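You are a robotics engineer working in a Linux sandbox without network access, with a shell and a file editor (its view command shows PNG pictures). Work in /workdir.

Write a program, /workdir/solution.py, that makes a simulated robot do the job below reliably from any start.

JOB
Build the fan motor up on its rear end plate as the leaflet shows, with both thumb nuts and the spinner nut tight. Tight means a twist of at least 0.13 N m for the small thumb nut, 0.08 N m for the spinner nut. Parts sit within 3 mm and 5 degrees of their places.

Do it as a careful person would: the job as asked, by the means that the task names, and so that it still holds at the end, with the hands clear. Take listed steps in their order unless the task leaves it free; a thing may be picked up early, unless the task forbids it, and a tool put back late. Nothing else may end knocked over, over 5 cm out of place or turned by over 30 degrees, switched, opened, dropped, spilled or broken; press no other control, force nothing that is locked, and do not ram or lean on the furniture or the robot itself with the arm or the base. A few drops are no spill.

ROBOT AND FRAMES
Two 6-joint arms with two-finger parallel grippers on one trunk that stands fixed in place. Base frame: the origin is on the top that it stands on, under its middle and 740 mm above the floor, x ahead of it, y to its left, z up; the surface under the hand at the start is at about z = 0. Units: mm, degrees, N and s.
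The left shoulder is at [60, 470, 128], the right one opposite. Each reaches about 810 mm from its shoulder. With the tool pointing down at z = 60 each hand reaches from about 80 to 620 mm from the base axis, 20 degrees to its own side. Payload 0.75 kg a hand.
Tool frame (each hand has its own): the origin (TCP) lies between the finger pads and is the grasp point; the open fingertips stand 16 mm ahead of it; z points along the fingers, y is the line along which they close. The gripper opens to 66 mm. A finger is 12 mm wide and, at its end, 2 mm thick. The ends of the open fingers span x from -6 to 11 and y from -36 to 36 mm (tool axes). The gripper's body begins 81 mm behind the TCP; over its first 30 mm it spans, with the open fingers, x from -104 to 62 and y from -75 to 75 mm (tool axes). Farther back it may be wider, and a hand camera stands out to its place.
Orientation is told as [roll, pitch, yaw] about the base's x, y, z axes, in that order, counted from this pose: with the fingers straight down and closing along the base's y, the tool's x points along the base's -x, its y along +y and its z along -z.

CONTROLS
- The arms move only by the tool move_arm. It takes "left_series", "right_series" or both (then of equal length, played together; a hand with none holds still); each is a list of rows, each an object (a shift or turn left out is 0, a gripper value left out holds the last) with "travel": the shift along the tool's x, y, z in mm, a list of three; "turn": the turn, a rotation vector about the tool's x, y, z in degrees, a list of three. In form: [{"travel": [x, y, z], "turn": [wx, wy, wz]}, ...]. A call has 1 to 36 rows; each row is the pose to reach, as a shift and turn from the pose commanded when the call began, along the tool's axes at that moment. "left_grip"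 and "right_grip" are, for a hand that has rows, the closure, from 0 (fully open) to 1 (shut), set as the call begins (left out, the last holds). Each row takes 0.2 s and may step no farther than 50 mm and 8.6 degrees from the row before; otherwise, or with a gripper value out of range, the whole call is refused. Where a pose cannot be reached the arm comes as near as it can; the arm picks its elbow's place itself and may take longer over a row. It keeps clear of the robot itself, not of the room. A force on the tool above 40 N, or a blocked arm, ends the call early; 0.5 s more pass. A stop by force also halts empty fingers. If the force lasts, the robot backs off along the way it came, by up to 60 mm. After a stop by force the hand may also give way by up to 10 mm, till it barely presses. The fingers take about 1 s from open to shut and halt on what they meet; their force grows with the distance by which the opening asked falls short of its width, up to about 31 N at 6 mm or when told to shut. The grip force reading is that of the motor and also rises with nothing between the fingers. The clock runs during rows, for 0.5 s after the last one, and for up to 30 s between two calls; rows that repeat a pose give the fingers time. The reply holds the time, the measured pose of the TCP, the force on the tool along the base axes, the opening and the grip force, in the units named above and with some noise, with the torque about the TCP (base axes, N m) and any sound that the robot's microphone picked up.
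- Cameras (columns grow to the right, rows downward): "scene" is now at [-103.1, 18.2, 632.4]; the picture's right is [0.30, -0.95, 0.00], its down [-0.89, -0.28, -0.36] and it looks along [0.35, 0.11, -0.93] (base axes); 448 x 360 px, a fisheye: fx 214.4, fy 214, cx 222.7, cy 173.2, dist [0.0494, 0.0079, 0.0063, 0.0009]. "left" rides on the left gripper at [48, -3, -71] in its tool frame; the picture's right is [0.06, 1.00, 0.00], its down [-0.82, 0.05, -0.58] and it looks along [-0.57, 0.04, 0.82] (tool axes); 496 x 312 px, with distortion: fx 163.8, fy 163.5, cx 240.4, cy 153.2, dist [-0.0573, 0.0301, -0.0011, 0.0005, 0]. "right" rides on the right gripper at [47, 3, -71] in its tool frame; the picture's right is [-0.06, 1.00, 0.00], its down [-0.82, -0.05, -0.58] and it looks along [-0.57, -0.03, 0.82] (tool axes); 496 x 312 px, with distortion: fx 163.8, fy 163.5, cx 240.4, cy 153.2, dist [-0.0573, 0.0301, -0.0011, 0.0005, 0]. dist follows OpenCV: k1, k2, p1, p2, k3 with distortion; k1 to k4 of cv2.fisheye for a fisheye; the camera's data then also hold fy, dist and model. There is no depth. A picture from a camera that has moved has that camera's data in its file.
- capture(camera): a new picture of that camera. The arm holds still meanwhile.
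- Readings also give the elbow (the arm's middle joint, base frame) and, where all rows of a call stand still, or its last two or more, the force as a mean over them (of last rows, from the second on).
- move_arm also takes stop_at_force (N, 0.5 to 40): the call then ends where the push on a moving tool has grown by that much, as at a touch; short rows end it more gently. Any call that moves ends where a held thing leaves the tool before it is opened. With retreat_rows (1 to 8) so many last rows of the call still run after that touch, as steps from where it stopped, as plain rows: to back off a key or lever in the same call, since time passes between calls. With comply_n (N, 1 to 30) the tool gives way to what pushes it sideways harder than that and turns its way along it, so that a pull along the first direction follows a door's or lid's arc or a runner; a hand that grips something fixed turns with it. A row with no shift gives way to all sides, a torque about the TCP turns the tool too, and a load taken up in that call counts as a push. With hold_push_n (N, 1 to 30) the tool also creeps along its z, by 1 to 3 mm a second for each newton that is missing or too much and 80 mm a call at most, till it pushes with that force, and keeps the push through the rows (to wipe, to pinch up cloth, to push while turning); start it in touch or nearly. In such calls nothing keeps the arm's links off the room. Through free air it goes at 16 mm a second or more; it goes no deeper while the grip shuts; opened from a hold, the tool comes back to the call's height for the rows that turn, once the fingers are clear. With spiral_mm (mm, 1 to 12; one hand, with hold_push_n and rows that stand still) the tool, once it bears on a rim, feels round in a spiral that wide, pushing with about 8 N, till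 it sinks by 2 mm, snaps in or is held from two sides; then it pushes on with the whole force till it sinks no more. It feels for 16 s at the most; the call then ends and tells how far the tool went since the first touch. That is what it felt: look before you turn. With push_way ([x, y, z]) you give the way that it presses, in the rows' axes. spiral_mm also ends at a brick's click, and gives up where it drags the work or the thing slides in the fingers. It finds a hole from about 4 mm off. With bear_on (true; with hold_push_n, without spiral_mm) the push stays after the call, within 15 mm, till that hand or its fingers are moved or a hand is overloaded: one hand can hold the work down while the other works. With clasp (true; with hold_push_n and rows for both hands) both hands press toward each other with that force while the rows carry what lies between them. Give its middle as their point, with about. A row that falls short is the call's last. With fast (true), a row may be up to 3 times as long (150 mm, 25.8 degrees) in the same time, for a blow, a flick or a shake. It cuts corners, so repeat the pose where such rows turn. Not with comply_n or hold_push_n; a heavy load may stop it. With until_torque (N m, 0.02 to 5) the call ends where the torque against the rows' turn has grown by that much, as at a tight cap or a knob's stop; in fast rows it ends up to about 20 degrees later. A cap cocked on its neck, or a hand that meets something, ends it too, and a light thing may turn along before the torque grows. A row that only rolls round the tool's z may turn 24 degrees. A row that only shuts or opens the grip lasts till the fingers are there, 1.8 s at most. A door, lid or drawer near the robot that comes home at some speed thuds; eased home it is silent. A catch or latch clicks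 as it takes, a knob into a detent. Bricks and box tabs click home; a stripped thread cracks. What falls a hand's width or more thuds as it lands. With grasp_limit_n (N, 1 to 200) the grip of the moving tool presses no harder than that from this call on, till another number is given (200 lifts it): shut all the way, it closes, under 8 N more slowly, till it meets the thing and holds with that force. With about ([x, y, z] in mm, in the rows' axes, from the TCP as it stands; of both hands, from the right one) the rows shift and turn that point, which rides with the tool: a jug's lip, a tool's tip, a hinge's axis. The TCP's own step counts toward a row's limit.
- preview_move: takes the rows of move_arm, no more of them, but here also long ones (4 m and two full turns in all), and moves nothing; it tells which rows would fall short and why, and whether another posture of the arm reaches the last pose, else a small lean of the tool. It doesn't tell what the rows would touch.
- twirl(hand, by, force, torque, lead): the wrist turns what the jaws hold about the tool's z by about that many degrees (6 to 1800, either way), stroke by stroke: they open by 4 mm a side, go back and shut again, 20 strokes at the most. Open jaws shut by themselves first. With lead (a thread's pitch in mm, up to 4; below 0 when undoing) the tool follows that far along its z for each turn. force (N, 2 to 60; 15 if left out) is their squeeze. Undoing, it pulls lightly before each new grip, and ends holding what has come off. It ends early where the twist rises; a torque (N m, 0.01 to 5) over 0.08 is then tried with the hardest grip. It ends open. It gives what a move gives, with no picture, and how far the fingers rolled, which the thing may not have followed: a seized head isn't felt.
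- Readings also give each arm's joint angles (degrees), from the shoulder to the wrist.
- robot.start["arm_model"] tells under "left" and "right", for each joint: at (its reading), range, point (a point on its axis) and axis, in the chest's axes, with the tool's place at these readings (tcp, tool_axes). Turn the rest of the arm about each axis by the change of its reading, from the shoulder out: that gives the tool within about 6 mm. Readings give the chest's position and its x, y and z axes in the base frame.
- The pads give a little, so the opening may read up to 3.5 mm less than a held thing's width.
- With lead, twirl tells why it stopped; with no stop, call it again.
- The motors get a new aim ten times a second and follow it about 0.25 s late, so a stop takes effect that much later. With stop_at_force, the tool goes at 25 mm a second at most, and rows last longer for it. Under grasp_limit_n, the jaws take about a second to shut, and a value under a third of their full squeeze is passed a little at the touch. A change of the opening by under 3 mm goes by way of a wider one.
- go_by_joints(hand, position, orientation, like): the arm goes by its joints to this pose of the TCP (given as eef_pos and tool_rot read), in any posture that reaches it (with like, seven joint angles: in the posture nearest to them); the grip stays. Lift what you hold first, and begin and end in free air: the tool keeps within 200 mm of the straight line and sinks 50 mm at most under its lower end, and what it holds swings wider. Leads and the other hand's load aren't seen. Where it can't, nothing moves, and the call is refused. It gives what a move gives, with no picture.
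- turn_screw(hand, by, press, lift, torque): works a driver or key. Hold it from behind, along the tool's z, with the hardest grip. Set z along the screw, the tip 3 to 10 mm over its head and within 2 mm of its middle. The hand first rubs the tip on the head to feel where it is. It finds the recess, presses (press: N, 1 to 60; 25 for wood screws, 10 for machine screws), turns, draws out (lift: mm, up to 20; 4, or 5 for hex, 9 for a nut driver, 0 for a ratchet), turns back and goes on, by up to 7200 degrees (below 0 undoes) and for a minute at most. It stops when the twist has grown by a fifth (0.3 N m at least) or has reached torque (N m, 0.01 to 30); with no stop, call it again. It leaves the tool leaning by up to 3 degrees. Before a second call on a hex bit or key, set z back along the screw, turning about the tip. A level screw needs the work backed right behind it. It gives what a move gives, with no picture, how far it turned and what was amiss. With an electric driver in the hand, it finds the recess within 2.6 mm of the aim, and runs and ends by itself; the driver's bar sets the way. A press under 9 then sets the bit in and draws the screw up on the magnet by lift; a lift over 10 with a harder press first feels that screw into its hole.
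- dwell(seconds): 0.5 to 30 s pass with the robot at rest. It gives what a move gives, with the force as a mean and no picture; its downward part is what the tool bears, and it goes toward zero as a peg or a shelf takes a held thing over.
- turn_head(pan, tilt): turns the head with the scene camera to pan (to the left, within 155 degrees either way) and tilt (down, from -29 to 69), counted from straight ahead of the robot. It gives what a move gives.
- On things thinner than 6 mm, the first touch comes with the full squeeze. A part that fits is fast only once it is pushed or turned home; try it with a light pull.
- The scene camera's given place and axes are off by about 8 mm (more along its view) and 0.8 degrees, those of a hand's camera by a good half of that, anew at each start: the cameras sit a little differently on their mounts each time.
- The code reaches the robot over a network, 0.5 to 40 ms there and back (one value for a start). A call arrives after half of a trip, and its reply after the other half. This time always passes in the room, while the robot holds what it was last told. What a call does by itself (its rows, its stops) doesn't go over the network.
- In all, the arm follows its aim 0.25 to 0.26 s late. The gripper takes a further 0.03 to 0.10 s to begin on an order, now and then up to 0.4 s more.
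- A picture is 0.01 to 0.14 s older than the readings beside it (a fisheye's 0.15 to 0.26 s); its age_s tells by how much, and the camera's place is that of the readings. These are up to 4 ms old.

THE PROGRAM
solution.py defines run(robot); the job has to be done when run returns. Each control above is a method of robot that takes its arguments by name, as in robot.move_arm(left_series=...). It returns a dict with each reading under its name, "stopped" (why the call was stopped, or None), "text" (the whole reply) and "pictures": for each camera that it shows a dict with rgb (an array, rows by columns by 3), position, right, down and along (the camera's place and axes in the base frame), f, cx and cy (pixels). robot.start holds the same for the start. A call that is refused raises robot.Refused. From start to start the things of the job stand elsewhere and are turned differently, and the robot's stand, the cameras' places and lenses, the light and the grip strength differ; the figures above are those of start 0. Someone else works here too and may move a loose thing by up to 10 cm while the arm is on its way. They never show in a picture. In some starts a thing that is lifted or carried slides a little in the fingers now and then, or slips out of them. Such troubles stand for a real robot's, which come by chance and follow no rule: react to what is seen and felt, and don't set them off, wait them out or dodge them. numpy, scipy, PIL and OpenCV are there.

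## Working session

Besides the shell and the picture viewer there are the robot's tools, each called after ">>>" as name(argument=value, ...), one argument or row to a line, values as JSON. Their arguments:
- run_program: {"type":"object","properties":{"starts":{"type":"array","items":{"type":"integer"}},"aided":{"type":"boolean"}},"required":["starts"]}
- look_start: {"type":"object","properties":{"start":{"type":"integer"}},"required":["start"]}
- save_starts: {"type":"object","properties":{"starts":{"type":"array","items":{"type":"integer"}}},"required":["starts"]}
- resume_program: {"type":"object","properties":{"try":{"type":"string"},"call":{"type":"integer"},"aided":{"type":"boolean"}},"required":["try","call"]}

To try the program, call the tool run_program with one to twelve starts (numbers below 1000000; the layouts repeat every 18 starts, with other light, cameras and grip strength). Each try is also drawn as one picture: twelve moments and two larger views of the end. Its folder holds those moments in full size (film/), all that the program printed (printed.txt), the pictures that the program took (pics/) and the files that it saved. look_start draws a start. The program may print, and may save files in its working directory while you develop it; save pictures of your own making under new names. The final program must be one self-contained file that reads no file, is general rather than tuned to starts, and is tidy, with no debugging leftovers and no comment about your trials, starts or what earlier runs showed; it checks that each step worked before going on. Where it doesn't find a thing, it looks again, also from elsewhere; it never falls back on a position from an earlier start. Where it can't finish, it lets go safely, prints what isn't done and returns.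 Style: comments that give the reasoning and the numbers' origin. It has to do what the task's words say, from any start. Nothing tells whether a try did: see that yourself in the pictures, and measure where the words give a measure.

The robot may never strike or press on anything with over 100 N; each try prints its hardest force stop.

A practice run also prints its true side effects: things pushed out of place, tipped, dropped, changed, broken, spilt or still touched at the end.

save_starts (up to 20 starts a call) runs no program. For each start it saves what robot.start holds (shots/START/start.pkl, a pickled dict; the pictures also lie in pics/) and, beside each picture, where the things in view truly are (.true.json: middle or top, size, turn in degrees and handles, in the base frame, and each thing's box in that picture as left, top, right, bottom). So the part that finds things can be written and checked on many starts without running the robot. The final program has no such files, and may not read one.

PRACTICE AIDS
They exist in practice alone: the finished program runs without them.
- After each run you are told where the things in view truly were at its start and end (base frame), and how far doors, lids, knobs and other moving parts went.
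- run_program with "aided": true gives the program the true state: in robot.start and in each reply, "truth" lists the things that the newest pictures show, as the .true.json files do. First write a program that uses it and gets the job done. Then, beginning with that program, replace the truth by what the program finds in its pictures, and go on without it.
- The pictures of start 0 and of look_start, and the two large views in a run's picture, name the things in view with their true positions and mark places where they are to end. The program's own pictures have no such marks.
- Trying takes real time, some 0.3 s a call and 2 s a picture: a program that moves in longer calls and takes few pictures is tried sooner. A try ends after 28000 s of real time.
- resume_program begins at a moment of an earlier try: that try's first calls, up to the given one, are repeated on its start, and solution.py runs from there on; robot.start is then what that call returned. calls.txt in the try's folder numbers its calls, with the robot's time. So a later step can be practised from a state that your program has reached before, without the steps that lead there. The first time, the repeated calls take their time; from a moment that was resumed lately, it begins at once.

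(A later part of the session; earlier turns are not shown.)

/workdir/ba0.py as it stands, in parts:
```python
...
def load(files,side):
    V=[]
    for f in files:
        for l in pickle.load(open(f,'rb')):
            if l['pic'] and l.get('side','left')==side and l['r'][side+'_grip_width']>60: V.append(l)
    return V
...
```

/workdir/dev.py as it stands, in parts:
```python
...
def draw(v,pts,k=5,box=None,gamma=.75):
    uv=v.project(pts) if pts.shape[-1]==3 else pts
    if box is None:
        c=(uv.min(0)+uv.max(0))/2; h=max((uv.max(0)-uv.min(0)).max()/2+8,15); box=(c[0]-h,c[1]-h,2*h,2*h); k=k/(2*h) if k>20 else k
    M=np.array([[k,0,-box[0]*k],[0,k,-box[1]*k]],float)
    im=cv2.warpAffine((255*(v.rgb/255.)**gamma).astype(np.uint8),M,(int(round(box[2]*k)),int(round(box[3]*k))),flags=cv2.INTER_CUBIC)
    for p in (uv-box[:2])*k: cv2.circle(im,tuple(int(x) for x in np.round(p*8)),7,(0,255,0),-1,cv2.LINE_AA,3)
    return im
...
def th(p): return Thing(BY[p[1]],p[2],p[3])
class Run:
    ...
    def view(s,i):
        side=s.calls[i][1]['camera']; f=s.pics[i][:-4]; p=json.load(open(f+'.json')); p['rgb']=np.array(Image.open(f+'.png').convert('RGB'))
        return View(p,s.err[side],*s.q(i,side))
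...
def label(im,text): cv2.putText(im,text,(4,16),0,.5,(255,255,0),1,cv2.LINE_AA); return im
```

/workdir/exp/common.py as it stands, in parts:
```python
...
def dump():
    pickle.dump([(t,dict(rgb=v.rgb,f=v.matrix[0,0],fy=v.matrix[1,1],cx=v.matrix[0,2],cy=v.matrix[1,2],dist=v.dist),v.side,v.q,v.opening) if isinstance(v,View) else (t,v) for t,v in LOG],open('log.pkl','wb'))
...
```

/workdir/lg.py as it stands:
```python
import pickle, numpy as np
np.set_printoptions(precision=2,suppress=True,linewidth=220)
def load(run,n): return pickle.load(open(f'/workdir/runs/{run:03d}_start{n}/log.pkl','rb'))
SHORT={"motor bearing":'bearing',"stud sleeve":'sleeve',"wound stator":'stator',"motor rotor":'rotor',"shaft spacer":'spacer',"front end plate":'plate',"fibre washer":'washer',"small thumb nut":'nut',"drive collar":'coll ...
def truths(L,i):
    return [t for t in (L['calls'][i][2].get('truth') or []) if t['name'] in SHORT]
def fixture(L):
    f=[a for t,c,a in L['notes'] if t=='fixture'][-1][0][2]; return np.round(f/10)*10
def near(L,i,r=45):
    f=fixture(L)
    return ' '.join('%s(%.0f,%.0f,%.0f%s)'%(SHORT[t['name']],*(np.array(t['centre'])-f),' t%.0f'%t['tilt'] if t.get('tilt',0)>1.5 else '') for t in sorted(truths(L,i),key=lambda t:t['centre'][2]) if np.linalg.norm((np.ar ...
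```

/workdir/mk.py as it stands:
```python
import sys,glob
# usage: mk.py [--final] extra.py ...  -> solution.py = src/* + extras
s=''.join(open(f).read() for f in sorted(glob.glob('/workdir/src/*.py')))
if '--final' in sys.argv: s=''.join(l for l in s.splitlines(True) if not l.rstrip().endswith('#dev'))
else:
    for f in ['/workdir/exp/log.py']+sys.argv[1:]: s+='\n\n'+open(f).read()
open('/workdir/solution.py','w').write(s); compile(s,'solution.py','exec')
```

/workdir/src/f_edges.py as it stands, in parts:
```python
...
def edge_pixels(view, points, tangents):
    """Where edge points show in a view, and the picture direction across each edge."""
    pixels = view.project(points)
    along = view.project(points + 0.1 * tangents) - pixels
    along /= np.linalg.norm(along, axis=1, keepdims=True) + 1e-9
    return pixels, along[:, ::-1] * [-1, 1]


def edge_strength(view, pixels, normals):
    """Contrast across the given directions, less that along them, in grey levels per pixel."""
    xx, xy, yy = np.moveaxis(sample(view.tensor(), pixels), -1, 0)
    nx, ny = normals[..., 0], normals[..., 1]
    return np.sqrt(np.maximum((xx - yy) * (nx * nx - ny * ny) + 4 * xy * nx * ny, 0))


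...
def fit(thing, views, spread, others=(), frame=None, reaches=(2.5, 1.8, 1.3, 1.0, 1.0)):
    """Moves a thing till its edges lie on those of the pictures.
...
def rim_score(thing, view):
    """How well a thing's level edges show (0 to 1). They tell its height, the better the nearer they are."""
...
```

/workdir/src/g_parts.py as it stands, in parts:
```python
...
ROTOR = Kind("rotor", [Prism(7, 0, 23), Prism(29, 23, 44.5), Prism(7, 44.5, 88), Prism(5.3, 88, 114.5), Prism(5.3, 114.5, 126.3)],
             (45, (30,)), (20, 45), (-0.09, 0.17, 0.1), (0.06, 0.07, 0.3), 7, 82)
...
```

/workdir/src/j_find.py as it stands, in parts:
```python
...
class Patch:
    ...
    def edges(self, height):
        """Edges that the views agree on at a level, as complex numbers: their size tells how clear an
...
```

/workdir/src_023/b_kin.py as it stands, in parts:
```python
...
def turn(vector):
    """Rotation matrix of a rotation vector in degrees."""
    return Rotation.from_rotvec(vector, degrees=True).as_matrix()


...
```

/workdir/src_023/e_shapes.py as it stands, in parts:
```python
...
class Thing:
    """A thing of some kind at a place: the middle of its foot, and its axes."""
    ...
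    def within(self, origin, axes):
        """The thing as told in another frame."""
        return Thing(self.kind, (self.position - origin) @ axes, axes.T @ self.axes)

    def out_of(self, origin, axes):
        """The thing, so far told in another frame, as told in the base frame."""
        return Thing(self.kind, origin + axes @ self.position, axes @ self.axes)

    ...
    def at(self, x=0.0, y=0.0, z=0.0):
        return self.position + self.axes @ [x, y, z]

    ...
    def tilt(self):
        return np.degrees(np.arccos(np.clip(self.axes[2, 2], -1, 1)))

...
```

```bash
cd /workdir; python mk.py --final; for n in 112 117 2 13; do echo == $n; grep -v '^\.' runs/033_start$n/log.txt | grep -v -E " (found|fixture) " | cut -c1-210; done
```

```text
== 112
90 148s STEP rotor shift
90 148s pick rotor(104.2 52.8 0.0) left yaw -105 lean 0 room 18.1 merit 9.4 open 23
94 153s seen rotor(104.0 51.9 -0.0) [-0.18 -0.88 -0.02] 0.69 0.55 0.24
100 162s shut [-0.37  0.28 -0.25] 6.50 24.40
102 164s held rotor(-0.4 0.0 81.7) [-0.06 -0.32  0.04] 0.62 6.50 rotor(-0.5 -0.3 81.8 t0.7)
102 164s set down rotor(140.0 20.0 0.0)
105 173s held rotor(-0.5 -0.3 81.8 t0.7) [ 0.58  1.24 -0.12] 0.49 6.50 rotor(0.1 0.9 81.7 t0.8)
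108 177s down rotor(139.3 20.8 0.6)
111 180s STEP rotor shift
111 180s pick rotor(139.3 20.8 0.0) left yaw -75 lean 0 room 34.1 merit 10.0 open 23
115 187s seen rotor(139.8 20.8 -0.0) [ 0.49 -0.08 -0.01] 0.65 0.48 0.37
122 198s shut [-0.06  0.14 -0.46] 6.90 24.50
124 200s held rotor(-0.1 0.0 81.5) [-0.76  0.4  -0.11] 0.51 6.90 rotor(-0.9 0.4 81.4 t0.8)
124 200s set down rotor(140.0 20.0 0.0)
127 208s held rotor(-0.9 0.4 81.4 t0.8) [-0.2   0.29 -0.12] 0.47 6.90 rotor(-1.1 0.7 81.3 t0.8)
130 212s down rotor(141.2 23.4 0.3 t0.6)
133 215s STEP rotor shift
133 215s pick rotor(141.2 23.4 0.0) left yaw -30 lean 0 room 40.0 merit 9.8 open 23
137 220s seen rotor(141.9 22.6 -0.0) [ 0.71 -0.79 -0.02] 0.66 0.63 0.41
145 233s shut [-0.42  0.03 -1.25] 6.70 24.30
147 235s held rotor(-0.6 0.0 80.8) [0.36 0.24 0.  ] 0.53 6.70 rotor(-0.2 0.2 80.8)
147 235s set down rotor(140.0 20.0 0.0)
149 240s held rotor(-0.2 0.2 80.8) [ 0.02 -0.16 -0.05] 0.44 6.70 rotor(-0.2 0.1 80.7)
151 242s TROUBLE stopped in row 7 (left hand): the held thing left the tool; the commanded pose is now the measured one 
153 244s TROUBLE the rotor has slipped out of the fingers 
418 622s GAVE UP no rotor is to be seen standing on the table
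419 639s END 0
== 117
90 147s STEP rotor shift
90 147s pick rotor(249.8 88.4 0.0) left yaw -75 lean 0 room 18.0 merit 9.5 open 23
94 152s seen rotor(249.9 87.7 -0.0) [ 0.13 -0.61 -0.05] 0.61 0.60 0.30
103 167s shut [-0.44  0.2  -1.3 ] 6.90 32.60
105 169s held rotor(-0.8 0.0 80.7) [-3.89  0.92 -0.46] 0.46 6.90 rotor(-4.7 0.9 80.2 t3.7)
105 169s set down rotor(190.0 -10.0 0.0)
107 176s held rotor(-4.7 0.9 80.2 t3.7) [ 0.06 -0.08 -0.01] 0.42 6.90 rotor(-4.6 0.8 80.2 t3.6)
111 182s down rotor(190.2 -10.9 -0.2)
114 185s STEP rotor shift
114 185s pick rotor(190.2 -10.9 0.0) left yaw -75 lean 0 room 40.0 merit 10.2 open 23
116 190s watch [rotor(190.2 -10.9 0.0)]
136 219s TROUBLE a rotor was not where it had been 
382 565s GAVE UP no rotor is to be seen standing on the table
383 582s END 0
== 2
90 148s STEP rotor shift
90 148s pick rotor(124.0 54.9 0.0) left yaw -75 lean 0 room 28.1 merit 9.8 open 23
94 154s seen rotor(124.8 54.0 0.0) [ 0.74 -0.81  0.02] 0.65 0.51 0.28
100 163s shut [-0.25  0.55 -0.76] 7.00 23.80
102 165s held rotor(-0.7 0.0 81.2) [ 0.11 -0.12 -0.05] 0.57 7.00 rotor(-0.6 -0.1 81.2)
102 165s set down rotor(110.0 170.0 0.0)
105 173s held rotor(-0.6 -0.1 81.2) [ 0.08  0.06 -0.08] 0.52 7.00 rotor(-0.5 -0.1 81.1)
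109 178s down rotor(111.5 170.2 -0.5)
112 182s STEP rotor shift
112 182s pick rotor(111.5 170.2 0.0) left yaw -75 lean 0 room 40.0 merit 10.2 open 23
116 188s seen rotor(112.1 169.5 -0.0) [ 0.58 -0.69 -0.02] 0.64 0.47 0.60
121 196s shut [-0.78  0.21 -0.04] 7.00 24.10
123 197s held rotor(-0.5 0.0 82.0) [-2.88 -0.06 -0.27] 0.53 7.00 rotor(-3.4 -0.1 81.7 t2.7)
123 197s set down rotor(110.0 170.0 0.0)
126 205s held rotor(-3.4 -0.1 81.7 t2.7) [3.   0.14 0.21] 0.49 7.00 rotor(-0.4 0.1 81.9)
129 210s down rotor(110.3 170.6 0.3)
132 213s STEP rotor shift
132 213s pick rotor(110.3 170.6 0.0) left yaw -120 lean 0 room 40.0 merit 9.9 open 23
137 222s seen rotor(110.6 168.2 0.0) [ 0.24 -2.31  0.03] 0.63 0.48 0.46
142 229s shut [-0.47 -0.42 -0.61] 6.90 24.10
144 231s held rotor(0.8 0.0 81.4) [-0.58 -0.17  0.02] 0.56 6.90 rotor(0.2 -0.2 81.4 t0.6)
144 231s set down rotor(110.0 170.0 0.0)
146 237s held rotor(0.2 -0.2 81.4 t0.6) [-0.11  0.38 -0.  ] 0.64 6.90 rotor(0.1 0.2 81.4 t0.8)
149 242s down rotor(109.8 171.3 0.8)
152 245s STEP impeller fetch
152 245s pick impeller(413.3 -133.7 0.0) left yaw 135 lean 32 room 10.6 merit -0.8 open 44
156 251s seen impeller(413.4 -134.9 0.7) [ 0.18 -1.21  0.71] 0.83 0.86 3.40
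166 269s shut [-0.47 -0.82  0.6 ] 29.10 23.60
168 270s held impeller(-9.6 0.0 14.8 t32.1) [ 1.06  0.08 -0.24] 0.81 29.10 impeller(-8.5 0.1 14.5 t31.1)
168 270s set down impeller(410.0 380.0 0.0)
171 281s held impeller(-8.5 0.1 14.5 t31.1) [ 0.38 -0.08 -0.2 ] 0.82 29.10 impeller(-8.1 0.0 14.3 t30.2)
177 288s down impeller(409.3 379.0 0.4)
179 290s pick impeller(409.3 379.0 0.0) left yaw -15 lean 0 room 40.0 merit 10.2 open 44
183 295s seen impeller(409.4 379.5 0.2) [0.17 0.51 0.15] 0.50 0.58 2.59
190 306s shut [ 0.3  -0.6   0.24] 28.80 24.70
192 308s held impeller(0.4 0.0 17.2) [0.01 0.37 0.02] 0.44 28.80 impeller(0.5 0.4 17.3)
192 308s drop at [178.21  45.31] 69.91
196 317s STEP impeller fetch
216 348s pick impeller(175.6 43.1 0.0) left yaw -75 lean 0 room 29.7 merit 9.9 open 44
221 360s seen impeller(175.9 42.3 0.1) [ 0.27 -0.75  0.09] 0.56 0.56 1.61
227 368s shut [ 0.34  0.45 -0.56] 28.90 23.50
229 370s held impeller(-0.3 0.0 16.4) [-0.63 -0.07 -0.09] 0.54 28.90 impeller(-0.9 -0.1 16.3)
229 370s drop at [154.9   18.09] 69.68
231 375s said heard: thud
233 376s STEP impeller fetch
252 406s pick impeller(151.0 18.6 0.0) left yaw -75 lean 0 room 40.0 merit 10.2 open 44
257 418s seen impeller(151.2 18.3 0.1) [ 0.2  -0.32  0.05] 0.58 0.58 1.36
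263 427s shut [-0.32 -0.1  -0.56] 29.00 23.70
265 429s held impeller(-0.0 0.0 16.4) [-1.11  0.09 -0.09] 0.51 29.00 impeller(-1.1 0.1 16.4)
265 429s set down impeller(410.0 380.0 0.0)
268 435s held impeller(-1.1 0.1 16.4) [-0.09 -0.19 -0.05] 0.45 29.00 impeller(-1.2 -0.1 16.3)
274 442s down impeller(408.8 378.8 -1.4)
277 449s END 0
== 13
90 150s STEP rotor shift
90 150s pick rotor(155.3 -333.7 0.0) right yaw 60 lean 0 room 39.7 merit 6.2 open 23
96 162s seen rotor(155.4 -332.4 0.0) [0.08 1.33 0.01] 0.59 0.41 1.03
101 170s shut [-0.37 -0.46  0.36] 6.80 33.20
103 171s held rotor(-0.9 0.0 82.4) [ 1.13 -0.8   0.01] 0.61 6.80 rotor(0.3 -0.8 82.4 t0.5)
103 171s set down rotor(140.0 -30.0 0.0)
105 178s held rotor(0.3 -0.8 82.4 t0.5) [-0.15 -0.16 -0.02] 0.58 6.80 rotor(0.1 -1.0 82.4 t0.6)
108 182s down rotor(141.9 -32.5 -0.2)
111 185s STEP rotor shift
111 185s pick rotor(141.9 -32.5 0.0) left yaw -60 lean 0 room 40.0 merit 10.1 open 23
116 195s seen rotor(142.1 -32.3 -0.1) [ 0.22  0.14 -0.07] 0.66 0.72 0.32
122 205s shut [-1.15  0.08 -1.54] 6.80 32.80
124 206s held rotor(-1.3 0.0 80.4) [-0.55  1.13 -0.02] 0.61 6.80 rotor(-1.9 1.1 80.4 t0.8)
124 206s set down rotor(190.0 170.0 0.0)
127 214s held rotor(-1.9 1.1 80.4 t0.8) [-0.08 -0.34 -0.01] 0.55 6.80 rotor(-1.9 0.8 80.4 t1.1)
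132 221s down rotor(189.1 170.1 -0.1)
135 224s STEP rotor shift
135 224s pick rotor(189.1 170.1 0.0) left yaw -60 lean 0 room 40.0 merit 10.2 open 23
139 230s seen rotor(189.0 168.2 -0.1) [-0.15 -1.87 -0.1 ] 0.63 0.57 0.32
146 242s shut [-0.36  0.41 -0.71] 6.30 32.80
148 244s held rotor(-0.5 0.0 81.3) [-0.35  0.55  0.01] 0.56 6.30 rotor(-0.9 0.5 81.3)
148 244s set down rotor(190.0 170.0 0.0)
150 250s held rotor(-0.9 0.5 81.3) [-0.15 -0.45 -0.01] 0.51 6.30 rotor(-1.0 0.1 81.3 t0.8)
153 255s down rotor(191.5 169.4 0.8)
156 258s STEP impeller fetch
156 258s pick impeller(337.5 -121.4 0.0) left yaw -60 lean 24 room 27.6 merit 2.2 open 44
160 265s watch [impeller(337.5 -121.4 0.0)]
181 299s TROUBLE a impeller was not where it had been 
181 299s pick impeller(310.7 -176.5 0.0) left yaw 135 lean 32 room 26.7 merit -0.2 open 44
187 315s seen impeller(310.0 -177.0 0.5) [-0.68 -0.57  0.51] 0.87 0.95 2.68
196 330s shut [-0.8   1.5  -3.46] 28.80 32.70
198 332s held impeller(-5.7 0.0 12.4 t31.4) [ 0.36  0.38 -0.2 ] 0.88 28.80 impeller(-5.3 0.4 12.2 t30.5)
198 332s set down impeller(310.0 -177.0 0.5)
200 336s held impeller(-5.3 0.4 12.2 t30.5) [ 0.37  0.   -0.18] 0.88 28.80 impeller(-4.9 0.4 12.0 t29.7)
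208 344s down impeller(311.7 -179.6 1.3 t1.1)
212 357s END 0
```

```bash
cd /workdir; cat > t60.py <<'EOF'
from dev import *
import re
# rotor in hand: truth vs. examine
for d in sorted(glob.glob('runs/0[23]*_start*')):
    run,n=map(int,re.findall(r'\d+',d))
    if run<26 or run==32: continue
    try: R=Run(run,n)
    except Exception as e: continue
    side='left'; out=[]
    for k,(t,c,a) in enumerate(R.notes):
        if t=='pick': side=a[1]
        if t=='held' and a[0][1]=='rotor':
            tr=[x for x in truths(R.L,c) if x['name']=='motor rotor']
            tip,ax=R.tip(c,side); seen=th(a[4]).out_of(tip,ax)
            out.append('%d:x%.1f z%.0f t%.1f/T%s m%.2f'%(c,a[4][2][0],a[4][2][2],seen.tilt(),tr[0].get('tilt',0) if tr else '?',a[2]))
    print(run,n,' | '.join(out))
EOF
python t60.py; sed -n 40,80p dev.py
```

```text
KIND={"motor bearing":BEARING,"stud sleeve":SLEEVE,"wound stator":STATOR,"motor rotor":ROTOR,"shaft spacer":SPACER,"front end plate":PLATE,"fibre washer":WASHER,"small thumb nut":NUT,"drive collar":COLLAR,"fan impeller":IMPELLER,"spinner nut":SPINNER}
EXTRA={0:[('spinner',197,-98)],4:[('sleeve',341,278)],6:[('nut',159,-141)],9:[('washer',458,283),('washer',421,282)],10:[('sleeve',288,350),('washer',381,343),('washer',347,333)],12:[('bearing',96,210),('bearing',74,162),('sleeve',512,305),('spacer',169,288)],13:[('sleeve',168,-87),('spacer',89,233),('nut',137,34)],17:[('washer',371,300),('nut',109,41)],1:[('spinner',113,-5)]}
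def parts(n): return [(KIND[t['name']],*t['centre'][:2]) for t in truth(n) if t['name'] in KIND]+[(globals()[k.upper()],x,y) for k,x,y in EXTRA.get(n,[])]
from lg import load,truths,near,SHORT
from PIL import Image
BY={k.name:k for k in KINDS}
def th(p): return Thing(BY[p[1]],p[2],p[3])
class Run:
    def __init__(s,run,n):
        s.L=load(run,n); s.dir=f'/workdir/runs/{run:03d}_start{n}'; s.notes=s.L['notes']; s.calls=s.L['calls']; s.n=n
        s.pics=dict(zip([i for i,c in enumerate(s.calls) if c[0]=='capture'],sorted([f for f in glob.glob(s.dir+'/pics/*.png') if '/000_' not in f],key=lambda f:int(f.split('/')[-1].split('_')[0]))))
        s.err={k:Errors(k,v) for k,v in [a for t,c,a in s.notes if t=='errors'][0][0]}
        s.fix=th([a for t,c,a in s.notes if t=='fixture'][-1][0]); s.true=np.array([min((260,310),key=lambda x:abs(x-s.fix.position[0])),round((s.fix.position[1]-30)/50)*50+30,30.])
    def q(s,i,side='left'):
        r=s.calls[i][2]
        while side+'_eef_pos' not in r: i-=1; r=s.calls[i][2]
        o=r[side+'_tool_rot']; return inverse(side,np.array(r[side+'_eef_pos']),tool_axes(o[2],o[1],o[0])),r[side+'_grip_width']
    def tip(s,i,side='left'):
        p,a=s.err[side].tool(s.q(i,side)[0]); return p+a@TIP,a
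    def view(s,i):
        side=s.calls[i][1]['camera']; f=s.pics[i][:-4]; p=json.load(open(f+'.json')); p['rgb']=np.array(Image.open(f+'.png').convert('RGB'))
        return View(p,s.err[side],*s.q(i,side))
    def steps(s):
        out=[]
        for t,c,a in s.notes:
            if t=='STEP': out.append([])
            if out: out[-1].append((t,c,a))
        return out
def label(im,text): cv2.putText(im,text,(4,16),0,.5,(255,255,0),1,cv2.LINE_AA); return imTraceback (most recent call last):
  File "/workdir/t60.py", line 14, in <module>
    tip,ax=R.tip(c,side); seen=th(a[4]).out_of(tip,ax)
                                  ~^^^
IndexError: list index out of range
```

```bash
cd /workdir; sed -i "s/if t=='held' and a\[0\]\[1\]=='rotor':/if t=='held' and len(a)>4 and a[0][1]=='rotor':/" t60.py; python t60.py | grep ':x' | cut -c1-420; cat > t61.py <<'EOF'
from dev import *
R=Run(33,117); ims=[]
for t,c,a in R.notes:
    if t=='held':
        v=R.view(c); tip,ax=R.tip(c); 
        for h in (th(a[0]),th(a[4])):
            s=h.out_of(tip,ax); ims.append(label(draw(v,s.edges(v)[0],4,(180,120,110,130)),'%d x%.1f'%(c,h.position[0])))
        ims.append(draw(v,np.zeros((0,2)),4,(180,120,110,130)))
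Image.fromarray(np.vstack([np.hstack(ims[:3]),np.hstack(ims[3:6])])).save('v.png')
EOF
python t61.py
```

```text
30 0 382:x-0.2 z82 t0.2/T1 m0.48 | 384:x0.2 z82 t0.1/T0 m0.47 | 407:x-1.4 z80 t0.7/T1 m0.49 | 409:x-1.4 z80 t1.1/T1 m0.52
30 10 310:x-0.2 z81 t0.8/T0 m0.45 | 312:x-0.3 z81 t0.8/T1 m0.45
30 15 304:x-1.1 z81 t0.2/T0 m0.54 | 306:x-1.2 z81 t1.1/T1 m0.52
30 16 330:x-17.6 z79 t1.1/T0 m0.58 | 332:x-18.3 z79 t0.3/T1 m0.58 | 349:x-0.1 z82 t1.3/T1 m0.49 | 351:x-0.5 z82 t0.5/T1 m0.57
30 17 331:x-1.0 z82 t0.2/T1 m0.57 | 333:x-1.4 z82 t0.4/T1 m0.63
30 2 328:x-0.5 z82 t0.4/T0 m0.56 | 330:x-1.0 z82 t0.2/T0 m0.60
30 7 323:x-1.1 z82 t0.5/T1 m0.56 | 325:x0.3 z82 t0.8/T1 m0.44 | 348:x1.7 z80 t0.1/T0 m0.59 | 350:x1.3 z80 t0.6/T1 m0.57
30 8 261:x-0.1 z83 t0.8/T0 m0.44 | 263:x-1.2 z83 t1.3/T1 m0.61
31 17 324:x-0.9 z82 t0.3/T0 m0.59 | 326:x-1.1 z82 t0.5/T1 m0.63
31 37 327:x0.3 z82 t0.2/T0 m0.60 | 329:x0.4 z82 t0.9/T0 m0.66
31 39 276:x-0.9 z82 t0.4/T1 m0.53 | 278:x-1.2 z82 t0.9/T1 m0.53
31 40 314:x-0.6 z82 t0.7/T1 m0.61 | 316:x-0.9 z82 t0.6/T0 m0.56
31 45 233:x-0.6 z82 t0.6/T1 m0.46 | 235:x-0.7 z82 t0.4/T0 m0.58 | 372:x-4.0 z82 t2.1/T1 m0.43 | 374:x0.1 z82 t0.9/T0 m0.53
31 49 336:x-0.0 z81 t1.4/T1 m0.64 | 338:x0.3 z81 t0.5/T1 m0.57 | 362:x0.4 z84 t0.4/T0 m0.62 | 364:x-0.2 z84 t0.9/T1 m0.58
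31 50 148:x-0.6 z82 t0.4/T1 m0.51 | 150:x0.1 z82 t1.1/T0 m0.47 | 429:x-0.1 z81 t0.4/T0 m0.56 | 431:x-0.1 z81 t0.7/T1 m0.56
31 6 151:x-1.7 z84 t0.7/T0 m0.51 | 153:x-1.7 z83 t1.0/T1 m0.56 | 388:x0.5 z82 t1.1/T1 m0.56 | 390:x0.3 z82 t0.3/T0 m0.58
33 112 102:x-0.5 z82 t0.4/T0 m0.62 | 105:x0.1 z82 t0.6/T1 m0.49 | 124:x-0.9 z81 t1.0/T1 m0.51 | 127:x-1.1 z81 t0.5/T0 m0.47 | 147:x-0.2 z81 t0.6/T0 m0.53 | 149:x-0.2 z81 t0.3/T0 m0.44
33 117 105:x-4.7 z80 t3.2/T0 m0.46 | 107:x-4.6 z80 t0.3/T3 m0.42
33 13 103:x0.3 z82 t0.7/T1 m0.61 | 105:x0.1 z82 t0.6/T0 m0.58 | 124:x-1.9 z80 t1.0/T1 m0.61 | 127:x-1.9 z80 t0.6/T0 m0.55 | 148:x-0.9 z81 t0.3/T0 m0.56 | 150:x-1.0 z81 t0.8/T0 m0.51
33 2 102:x-0.6 z81 t0.3/T0 m0.57 | 105:x-0.5 z81 t0.4/T1 m0.52 | 123:x-3.4 z82 t2.5/T1 m0.53 | 126:x-0.4 z82 t2.8/T2 m0.49 | 144:x0.2 z81 t0.1/T1 m0.56 | 146:x0.1 z81 t0.2/T1 m0.64
```

View /workdir/v.png

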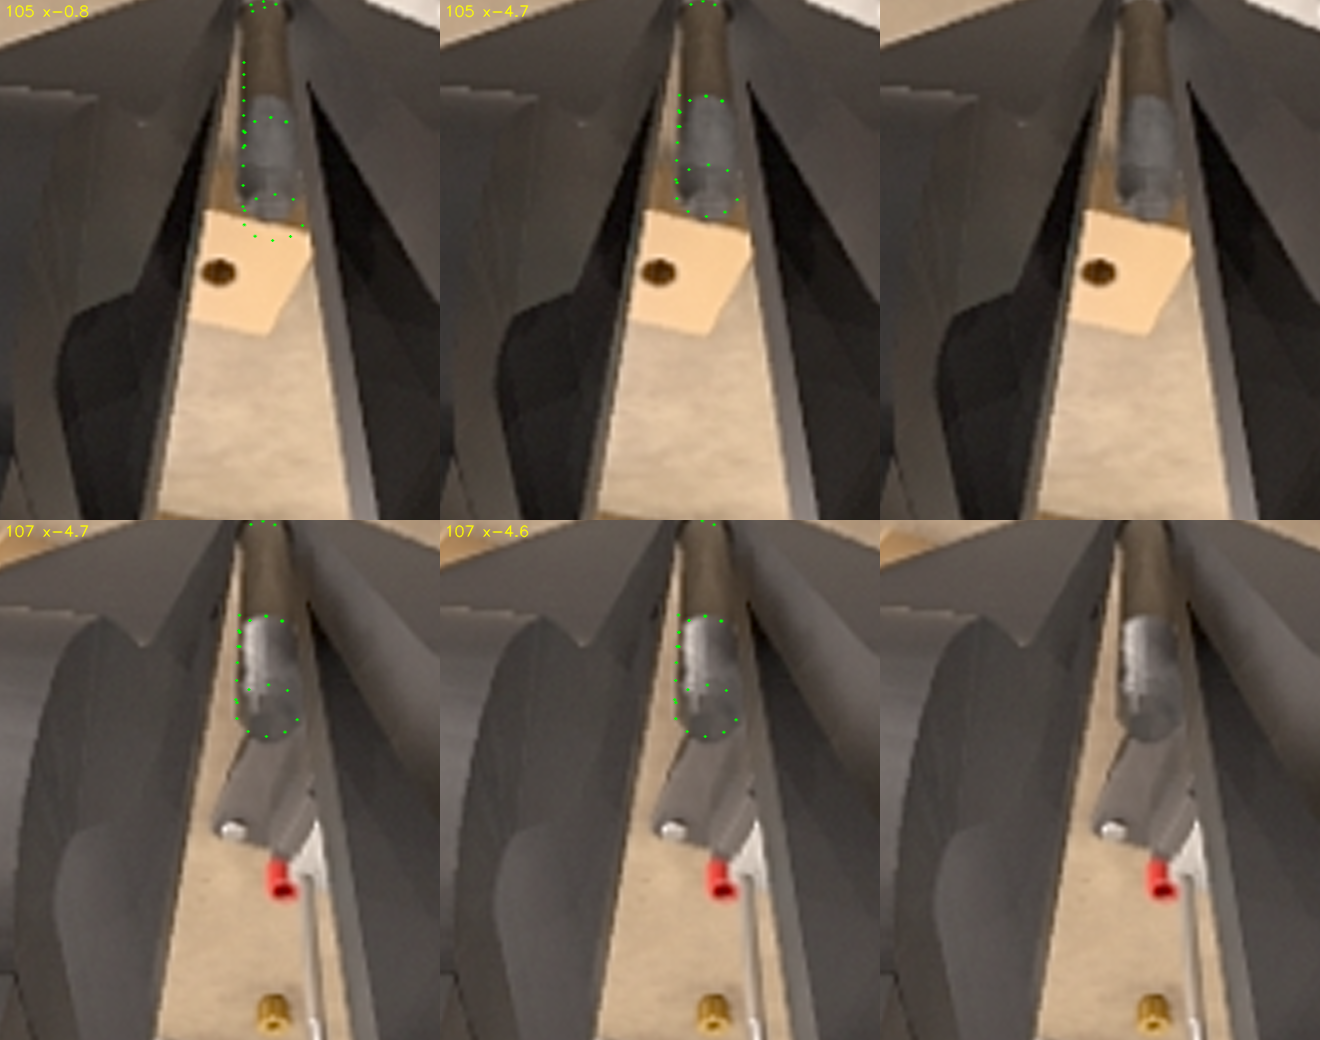

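```bash
cd /workdir; cat > t62.py <<'EOF'
from dev import *
import re
for run,n,cs in [(33,117,(94,105,107)),(33,2,(102,116,123,126)),(31,45,(233,372,374))]:
    R=Run(run,n)
    for c in cs:
        tr=[x for x in truths(R.L,c) if x['name']=='motor rotor']
        tip,ax=R.tip(c)
        if tr: print(run,n,c,'centre in hand',(np.array(tr[0]['centre'])-tip)@ax,'tilt',tr[0].get('tilt'),'hand lean %.1f'%np.degrees(np.arccos(-ax[2,2])),'fix err',R.fix.position-R.true)
R=Run(33,117); ims=[]
for t,c,a in R.notes:
    if t=='held':
        v=R.view(c); tip,ax=R.tip(c); 
        for h in (th(a[0]),th(a[4])):
            s=h.out_of(tip,ax); ims.append(label(draw(v,s.edges(v)[0],4,(180,40,110,150)),'%d x%.1f'%(c,h.position[0])))
        ims.append(draw(v,np.zeros((0,2)),4,(180,40,110,150)))
Image.fromarray(np.vstack([np.hstack(ims[:3]),np.hstack(ims[3:6])])).save('v.png')
EOF
python t62.py
```

```text
33 117 94 centre in hand [ 2.05 -4.18 85.13] tilt 0 hand lean 0.3 fix err [4.1  1.41 0.07]
33 117 105 centre in hand [ 1.35 -3.81 17.13] tilt 0 hand lean 0.5 fix err [4.1  1.41 0.07]
33 117 107 centre in hand [ 5.62  0.14 16.32] tilt 3 hand lean 3.4 fix err [4.1  1.41 0.07]
33 2 102 centre in hand [-1.75  2.25 17.83] tilt 0 hand lean 0.5 fix err [-2.76  2.85  0.77]
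33 2 116 centre in hand [-2.04  4.44 83.73] tilt 0 hand lean 0.2 fix err [-2.76  2.85  0.77]
33 2 123 centre in hand [-1.14  2.8  18.08] tilt 1 hand lean 0.6 fix err [-2.76  2.85  0.77]
33 2 126 centre in hand [-3.06 -2.7  17.88] tilt 2 hand lean 2.8 fix err [-2.76  2.85  0.77]
31 45 233 centre in hand [ 0.03 -3.27 17.59] tilt 1 hand lean 0.9 fix err [3.72 1.85 0.27]
31 45 372 centre in hand [ 1.41 -3.83 18.43] tilt 1 hand lean 1.0 fix err [3.72 1.85 0.27]
31 45 374 centre in hand [ 2.62 -3.52 19.13] tilt 0 hand lean 0.6 fix err [3.72 1.85 0.27]
```

View /workdir/v.png

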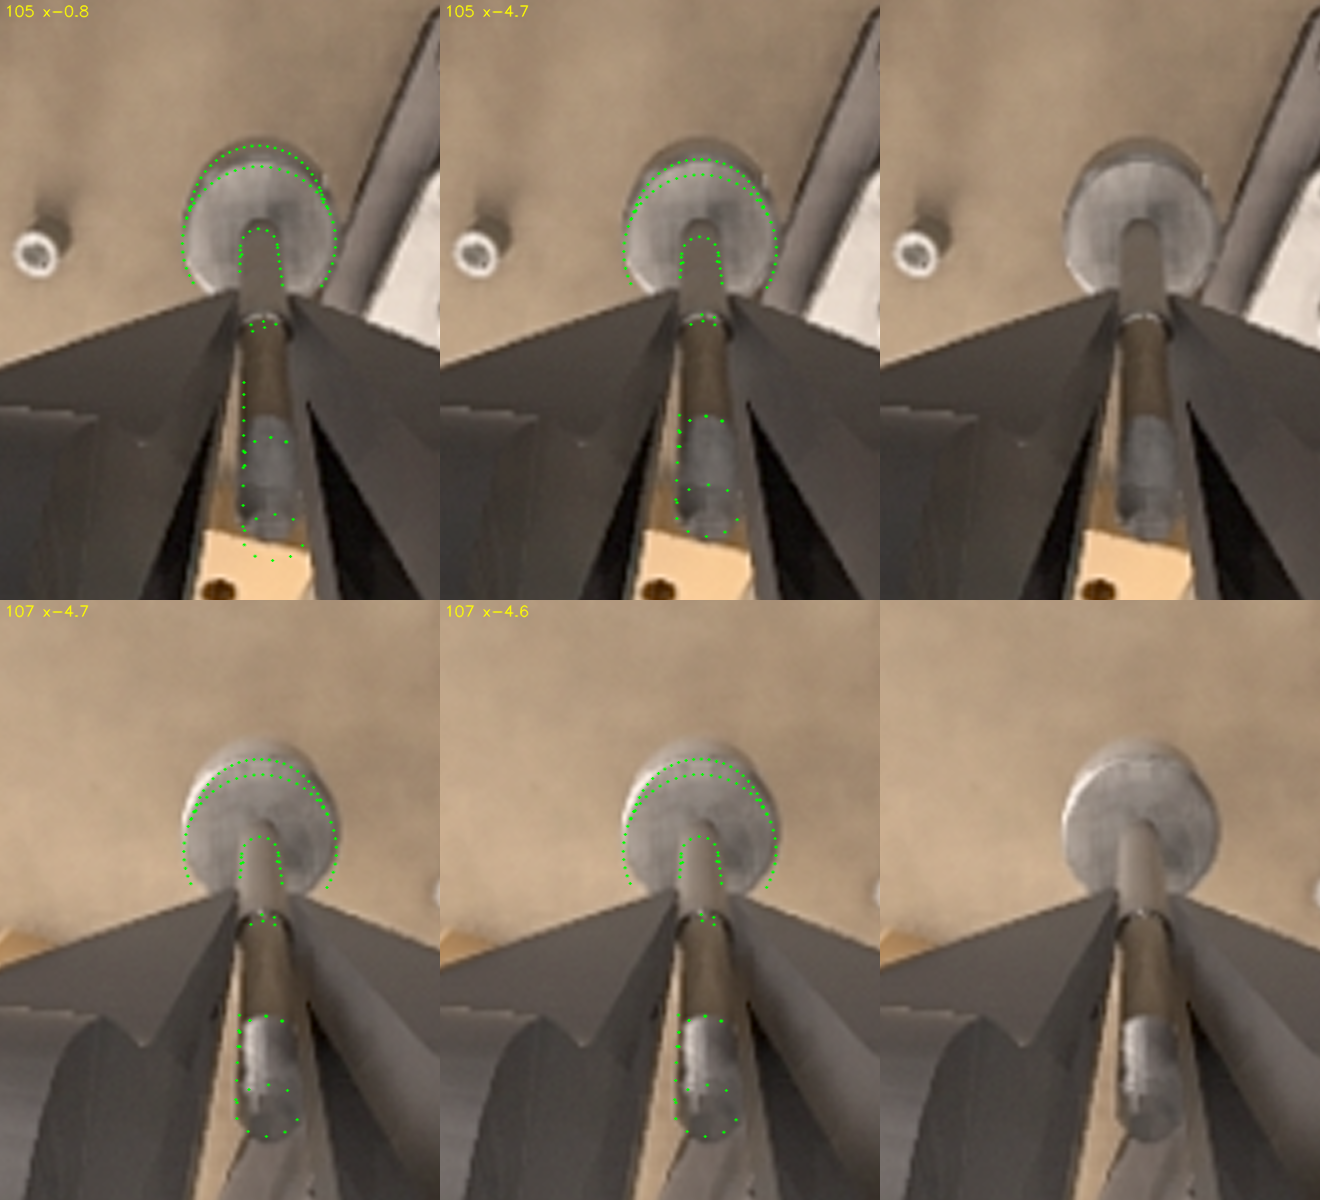

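```bash
cd /workdir; cat > t63.py <<'EOF'
from dev import *
import re
def flat_score(thing, view):
    points, tangents = thing.edges(view)
    level = abs(tangents @ thing.axes[:, 2]) < 0.5
    if level.sum() < 6: return 0.0
    strength = edge_strength(view, *edge_pixels(view, points[level], tangents[level]))
    return np.mean(strength / (strength + 6))
def cands(view,tip,ax,gripped):
    kind=ROTOR; out=[]
    for slide in [0, *np.arange(4, kind.height - kind.grip, 2)]:
        for aside,swing in [(0,0),(-1.7,0),(1.7,0),(0,-2.5),(0,2.5),(0,-5),(0,5)]:
            g=Thing(kind, gripped.at(z=-slide)+[aside,0,0], gripped.axes).out_of(np.zeros(3), turn([0, swing, 0])).out_of(tip,ax)
            seen=fit(g,[view],[0.6,0.5,0.75 if slide else 0.15,0.5,0.7,0],frame=ax)[0]
            across=(seen.position-g.position)@ax[:,0]; h=seen.within(tip,ax)
            out.append((slide,aside,swing,rim_score(seen,view),flat_score(seen,view),across,seen.tilt(),*h.position,seen.at(z=63.5)[2]))
    return np.array(out)
part=int(sys.argv[1]); res=[]
for k,d in enumerate(sorted(glob.glob('runs/0[23]*_start*'))):
    run,n=map(int,re.findall(r'\d+',d))
    if run<26 or run in (27,28,32) or k%2!=part or (run==26 and n!=6) or (run==29 and n!=8): continue
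    try: R=Run(run,n)
    except Exception as e: continue
    side='left'; g=None; cnt=0
    for t,c,a in R.notes:
        if t=='pick': side=a[1]; g=None
        if t=='held' and a[0][1]=='rotor':
            if g is None: g=th(a[0])
            tr=[x for x in truths(R.L,c) if x['name']=='motor rotor']
            cnt+=1
            if not tr or c not in R.pics or cnt>7: continue
            tip,ax=R.tip(c,side)
            res.append((run,n,c,tr[0].get('tilt',0),tr[0]['centre'][2],cands(R.view(c),tip,ax,g)))
pickle.dump(res,open(f'exp/rot{part}.pkl','wb'))
EOF
time (OMP_NUM_THREADS=1 timeout 400 python t63.py 0 & OMP_NUM_THREADS=1 timeout 400 python t63.py 1; wait)
cat > t64.py <<'EOF'
import pickle,numpy as np
res=sum([pickle.load(open(f'/workdir/exp/rot{p}.pkl','rb')) for p in (0,1)],[]); res.sort(key=lambda r:r[:3]); print(len(res))
def ev(name,w,ds,da,show=False):
    bad=[]; et=[]; ez=[]
    for run,n,c,T,Z,C in res:
        m=(1-w)*C[:,3]+w*C[:,4]-0.02*C[:,5]**2-0.08*(C[:,0]>0)-ds*abs(C[:,2])-da*abs(C[:,1])
        b=C[np.argmax(m)]; et.append(b[6]-T); ez.append(b[10]-Z)
        if abs(b[6]-T)>1.4 or abs(b[10]-Z)>2.2: bad.append('%d/%d/%d s%d a%.1f w%.1f t%.1f T%d dz%.1f'%(run,n,c,*b[:3],b[6],T,b[10]-Z))
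    print(name,w,ds,da,'rms t %.2f z %.2f'%(np.sqrt(np.mean(np.square(et))),np.std(ez)),len(bad),bad)
ev('old',0,.01,9)
for w in (0,.5):
    for ds in (.01,.02,.03):
        ev('new',w,ds,.01)
EOF
python t64.py
```

```text
78
old 0 0.01 9 rms t 0.81 z 1.48 10 ['26/6/393 s26 a0.0 w0.0 t1.2 T1 dz-5.3', '26/6/395 s28 a0.0 w0.0 t0.8 T1 dz-3.5', '26/6/424 s26 a0.0 w0.0 t0.8 T1 dz-2.8', '26/6/453 s26 a0.0 w-2.5 t2.1 T3 dz-3.3', '26/6/487 s32 a0.0 w5.0 t5.7 T7 dz-9.6', '29/8/295 s0 a0.0 w0.0 t2.1 T5 dz0.2', '31/6/153 s0 a0.0 w-2.5 t2.5 T1 dz1.5', '33/2/123 s0 a0.0 w-2.5 t2.5 T1 dz-0.4', '33/117/105 s0 a0.0 w-2.5 t3.1 T0 dz-0.1', '33/117/107 s0 a0.0 w-2.5 t0.7 T3 dz-1.2']
new 0 0.01 0.01 rms t 0.65 z 1.48 7 ['26/6/393 s26 a0.0 w0.0 t1.2 T1 dz-5.3', '26/6/395 s28 a0.0 w0.0 t0.8 T1 dz-3.5', '26/6/424 s26 a0.0 w0.0 t0.8 T1 dz-2.8', '26/6/453 s26 a0.0 w-2.5 t2.1 T3 dz-3.3', '26/6/487 s32 a0.0 w5.0 t5.7 T7 dz-9.6', '29/8/295 s0 a0.0 w0.0 t2.1 T5 dz0.2', '33/2/123 s0 a0.0 w-2.5 t2.5 T1 dz-0.4']
new 0 0.02 0.01 rms t 1.04 z 1.89 8 ['26/6/393 s26 a0.0 w0.0 t1.2 T1 dz-5.3', '26/6/395 s28 a0.0 w0.0 t0.8 T1 dz-3.5', '26/6/424 s26 a0.0 w0.0 t0.8 T1 dz-2.8', '26/6/453 s26 a0.0 w-2.5 t2.1 T3 dz-3.3', '26/6/487 s36 a1.7 w0.0 t0.5 T7 dz-14.3', '29/8/295 s0 a0.0 w0.0 t2.1 T5 dz0.2', '29/8/324 s0 a0.0 w0.0 t1.1 T4 dz0.3', '29/8/346 s0 a0.0 w0.0 t1.8 T4 dz1.8']
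new 0 0.03 0.01 rms t 1.04 z 1.89 8 ['26/6/393 s26 a0.0 w0.0 t1.2 T1 dz-5.3', '26/6/395 s28 a0.0 w0.0 t0.8 T1 dz-3.5', '26/6/424 s26 a0.0 w0.0 t0.8 T1 dz-2.8', '26/6/453 s26 a0.0 w-2.5 t2.1 T3 dz-3.3', '26/6/487 s36 a1.7 w0.0 t0.5 T7 dz-14.3', '29/8/295 s0 a0.0 w0.0 t2.1 T5 dz0.2', '29/8/324 s0 a0.0 w0.0 t1.1 T4 dz0.3', '29/8/346 s0 a0.0 w0.0 t1.8 T4 dz1.8']
new 0.5 0.01 0.01 rms t 0.62 z 1.48 6 ['26/6/393 s26 a0.0 w0.0 t1.2 T1 dz-5.3', '26/6/395 s28 a0.0 w0.0 t0.8 T1 dz-3.5', '26/6/424 s26 a0.0 w0.0 t0.8 T1 dz-2.8', '26/6/453 s26 a0.0 w-2.5 t2.1 T3 dz-3.3', '26/6/487 s32 a0.0 w5.0 t5.7 T7 dz-9.6', '29/8/295 s0 a0.0 w0.0 t2.1 T5 dz0.2']
new 0.5 0.02 0.01 rms t 1.01 z 1.89 7 ['26/6/393 s26 a0.0 w0.0 t1.2 T1 dz-5.3', '26/6/395 s28 a0.0 w0.0 t0.8 T1 dz-3.5', '26/6/424 s26 a0.0 w0.0 t0.8 T1 dz-2.8', '26/6/453 s26 a0.0 w-2.5 t2.1 T3 dz-3.3', '26/6/487 s36 a1.7 w0.0 t0.5 T7 dz-14.3', '29/8/295 s0 a0.0 w0.0 t2.1 T5 dz0.2', '29/8/324 s0 a0.0 w0.0 t1.1 T4 dz0.3']
new 0.5 0.03 0.01 rms t 1.04 z 1.89 8 ['26/6/393 s26 a0.0 w0.0 t1.2 T1 dz-5.3', '26/6/395 s28 a0.0 w0.0 t0.8 T1 dz-3.5', '26/6/424 s26 a0.0 w0.0 t0.8 T1 dz-2.8', '26/6/453 s26 a0.0 w-2.5 t2.1 T3 dz-3.3', '26/6/487 s36 a1.7 w0.0 t0.5 T7 dz-14.3', '29/8/295 s0 a0.0 w0.0 t2.1 T5 dz0.2', '29/8/324 s0 a0.0 w0.0 t1.1 T4 dz0.3', '29/8/346 s0 a0.0 w0.0 t1.8 T4 dz1.8']
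real	1m8.812s
user	2m1.793s
sys	0m0.607s
```

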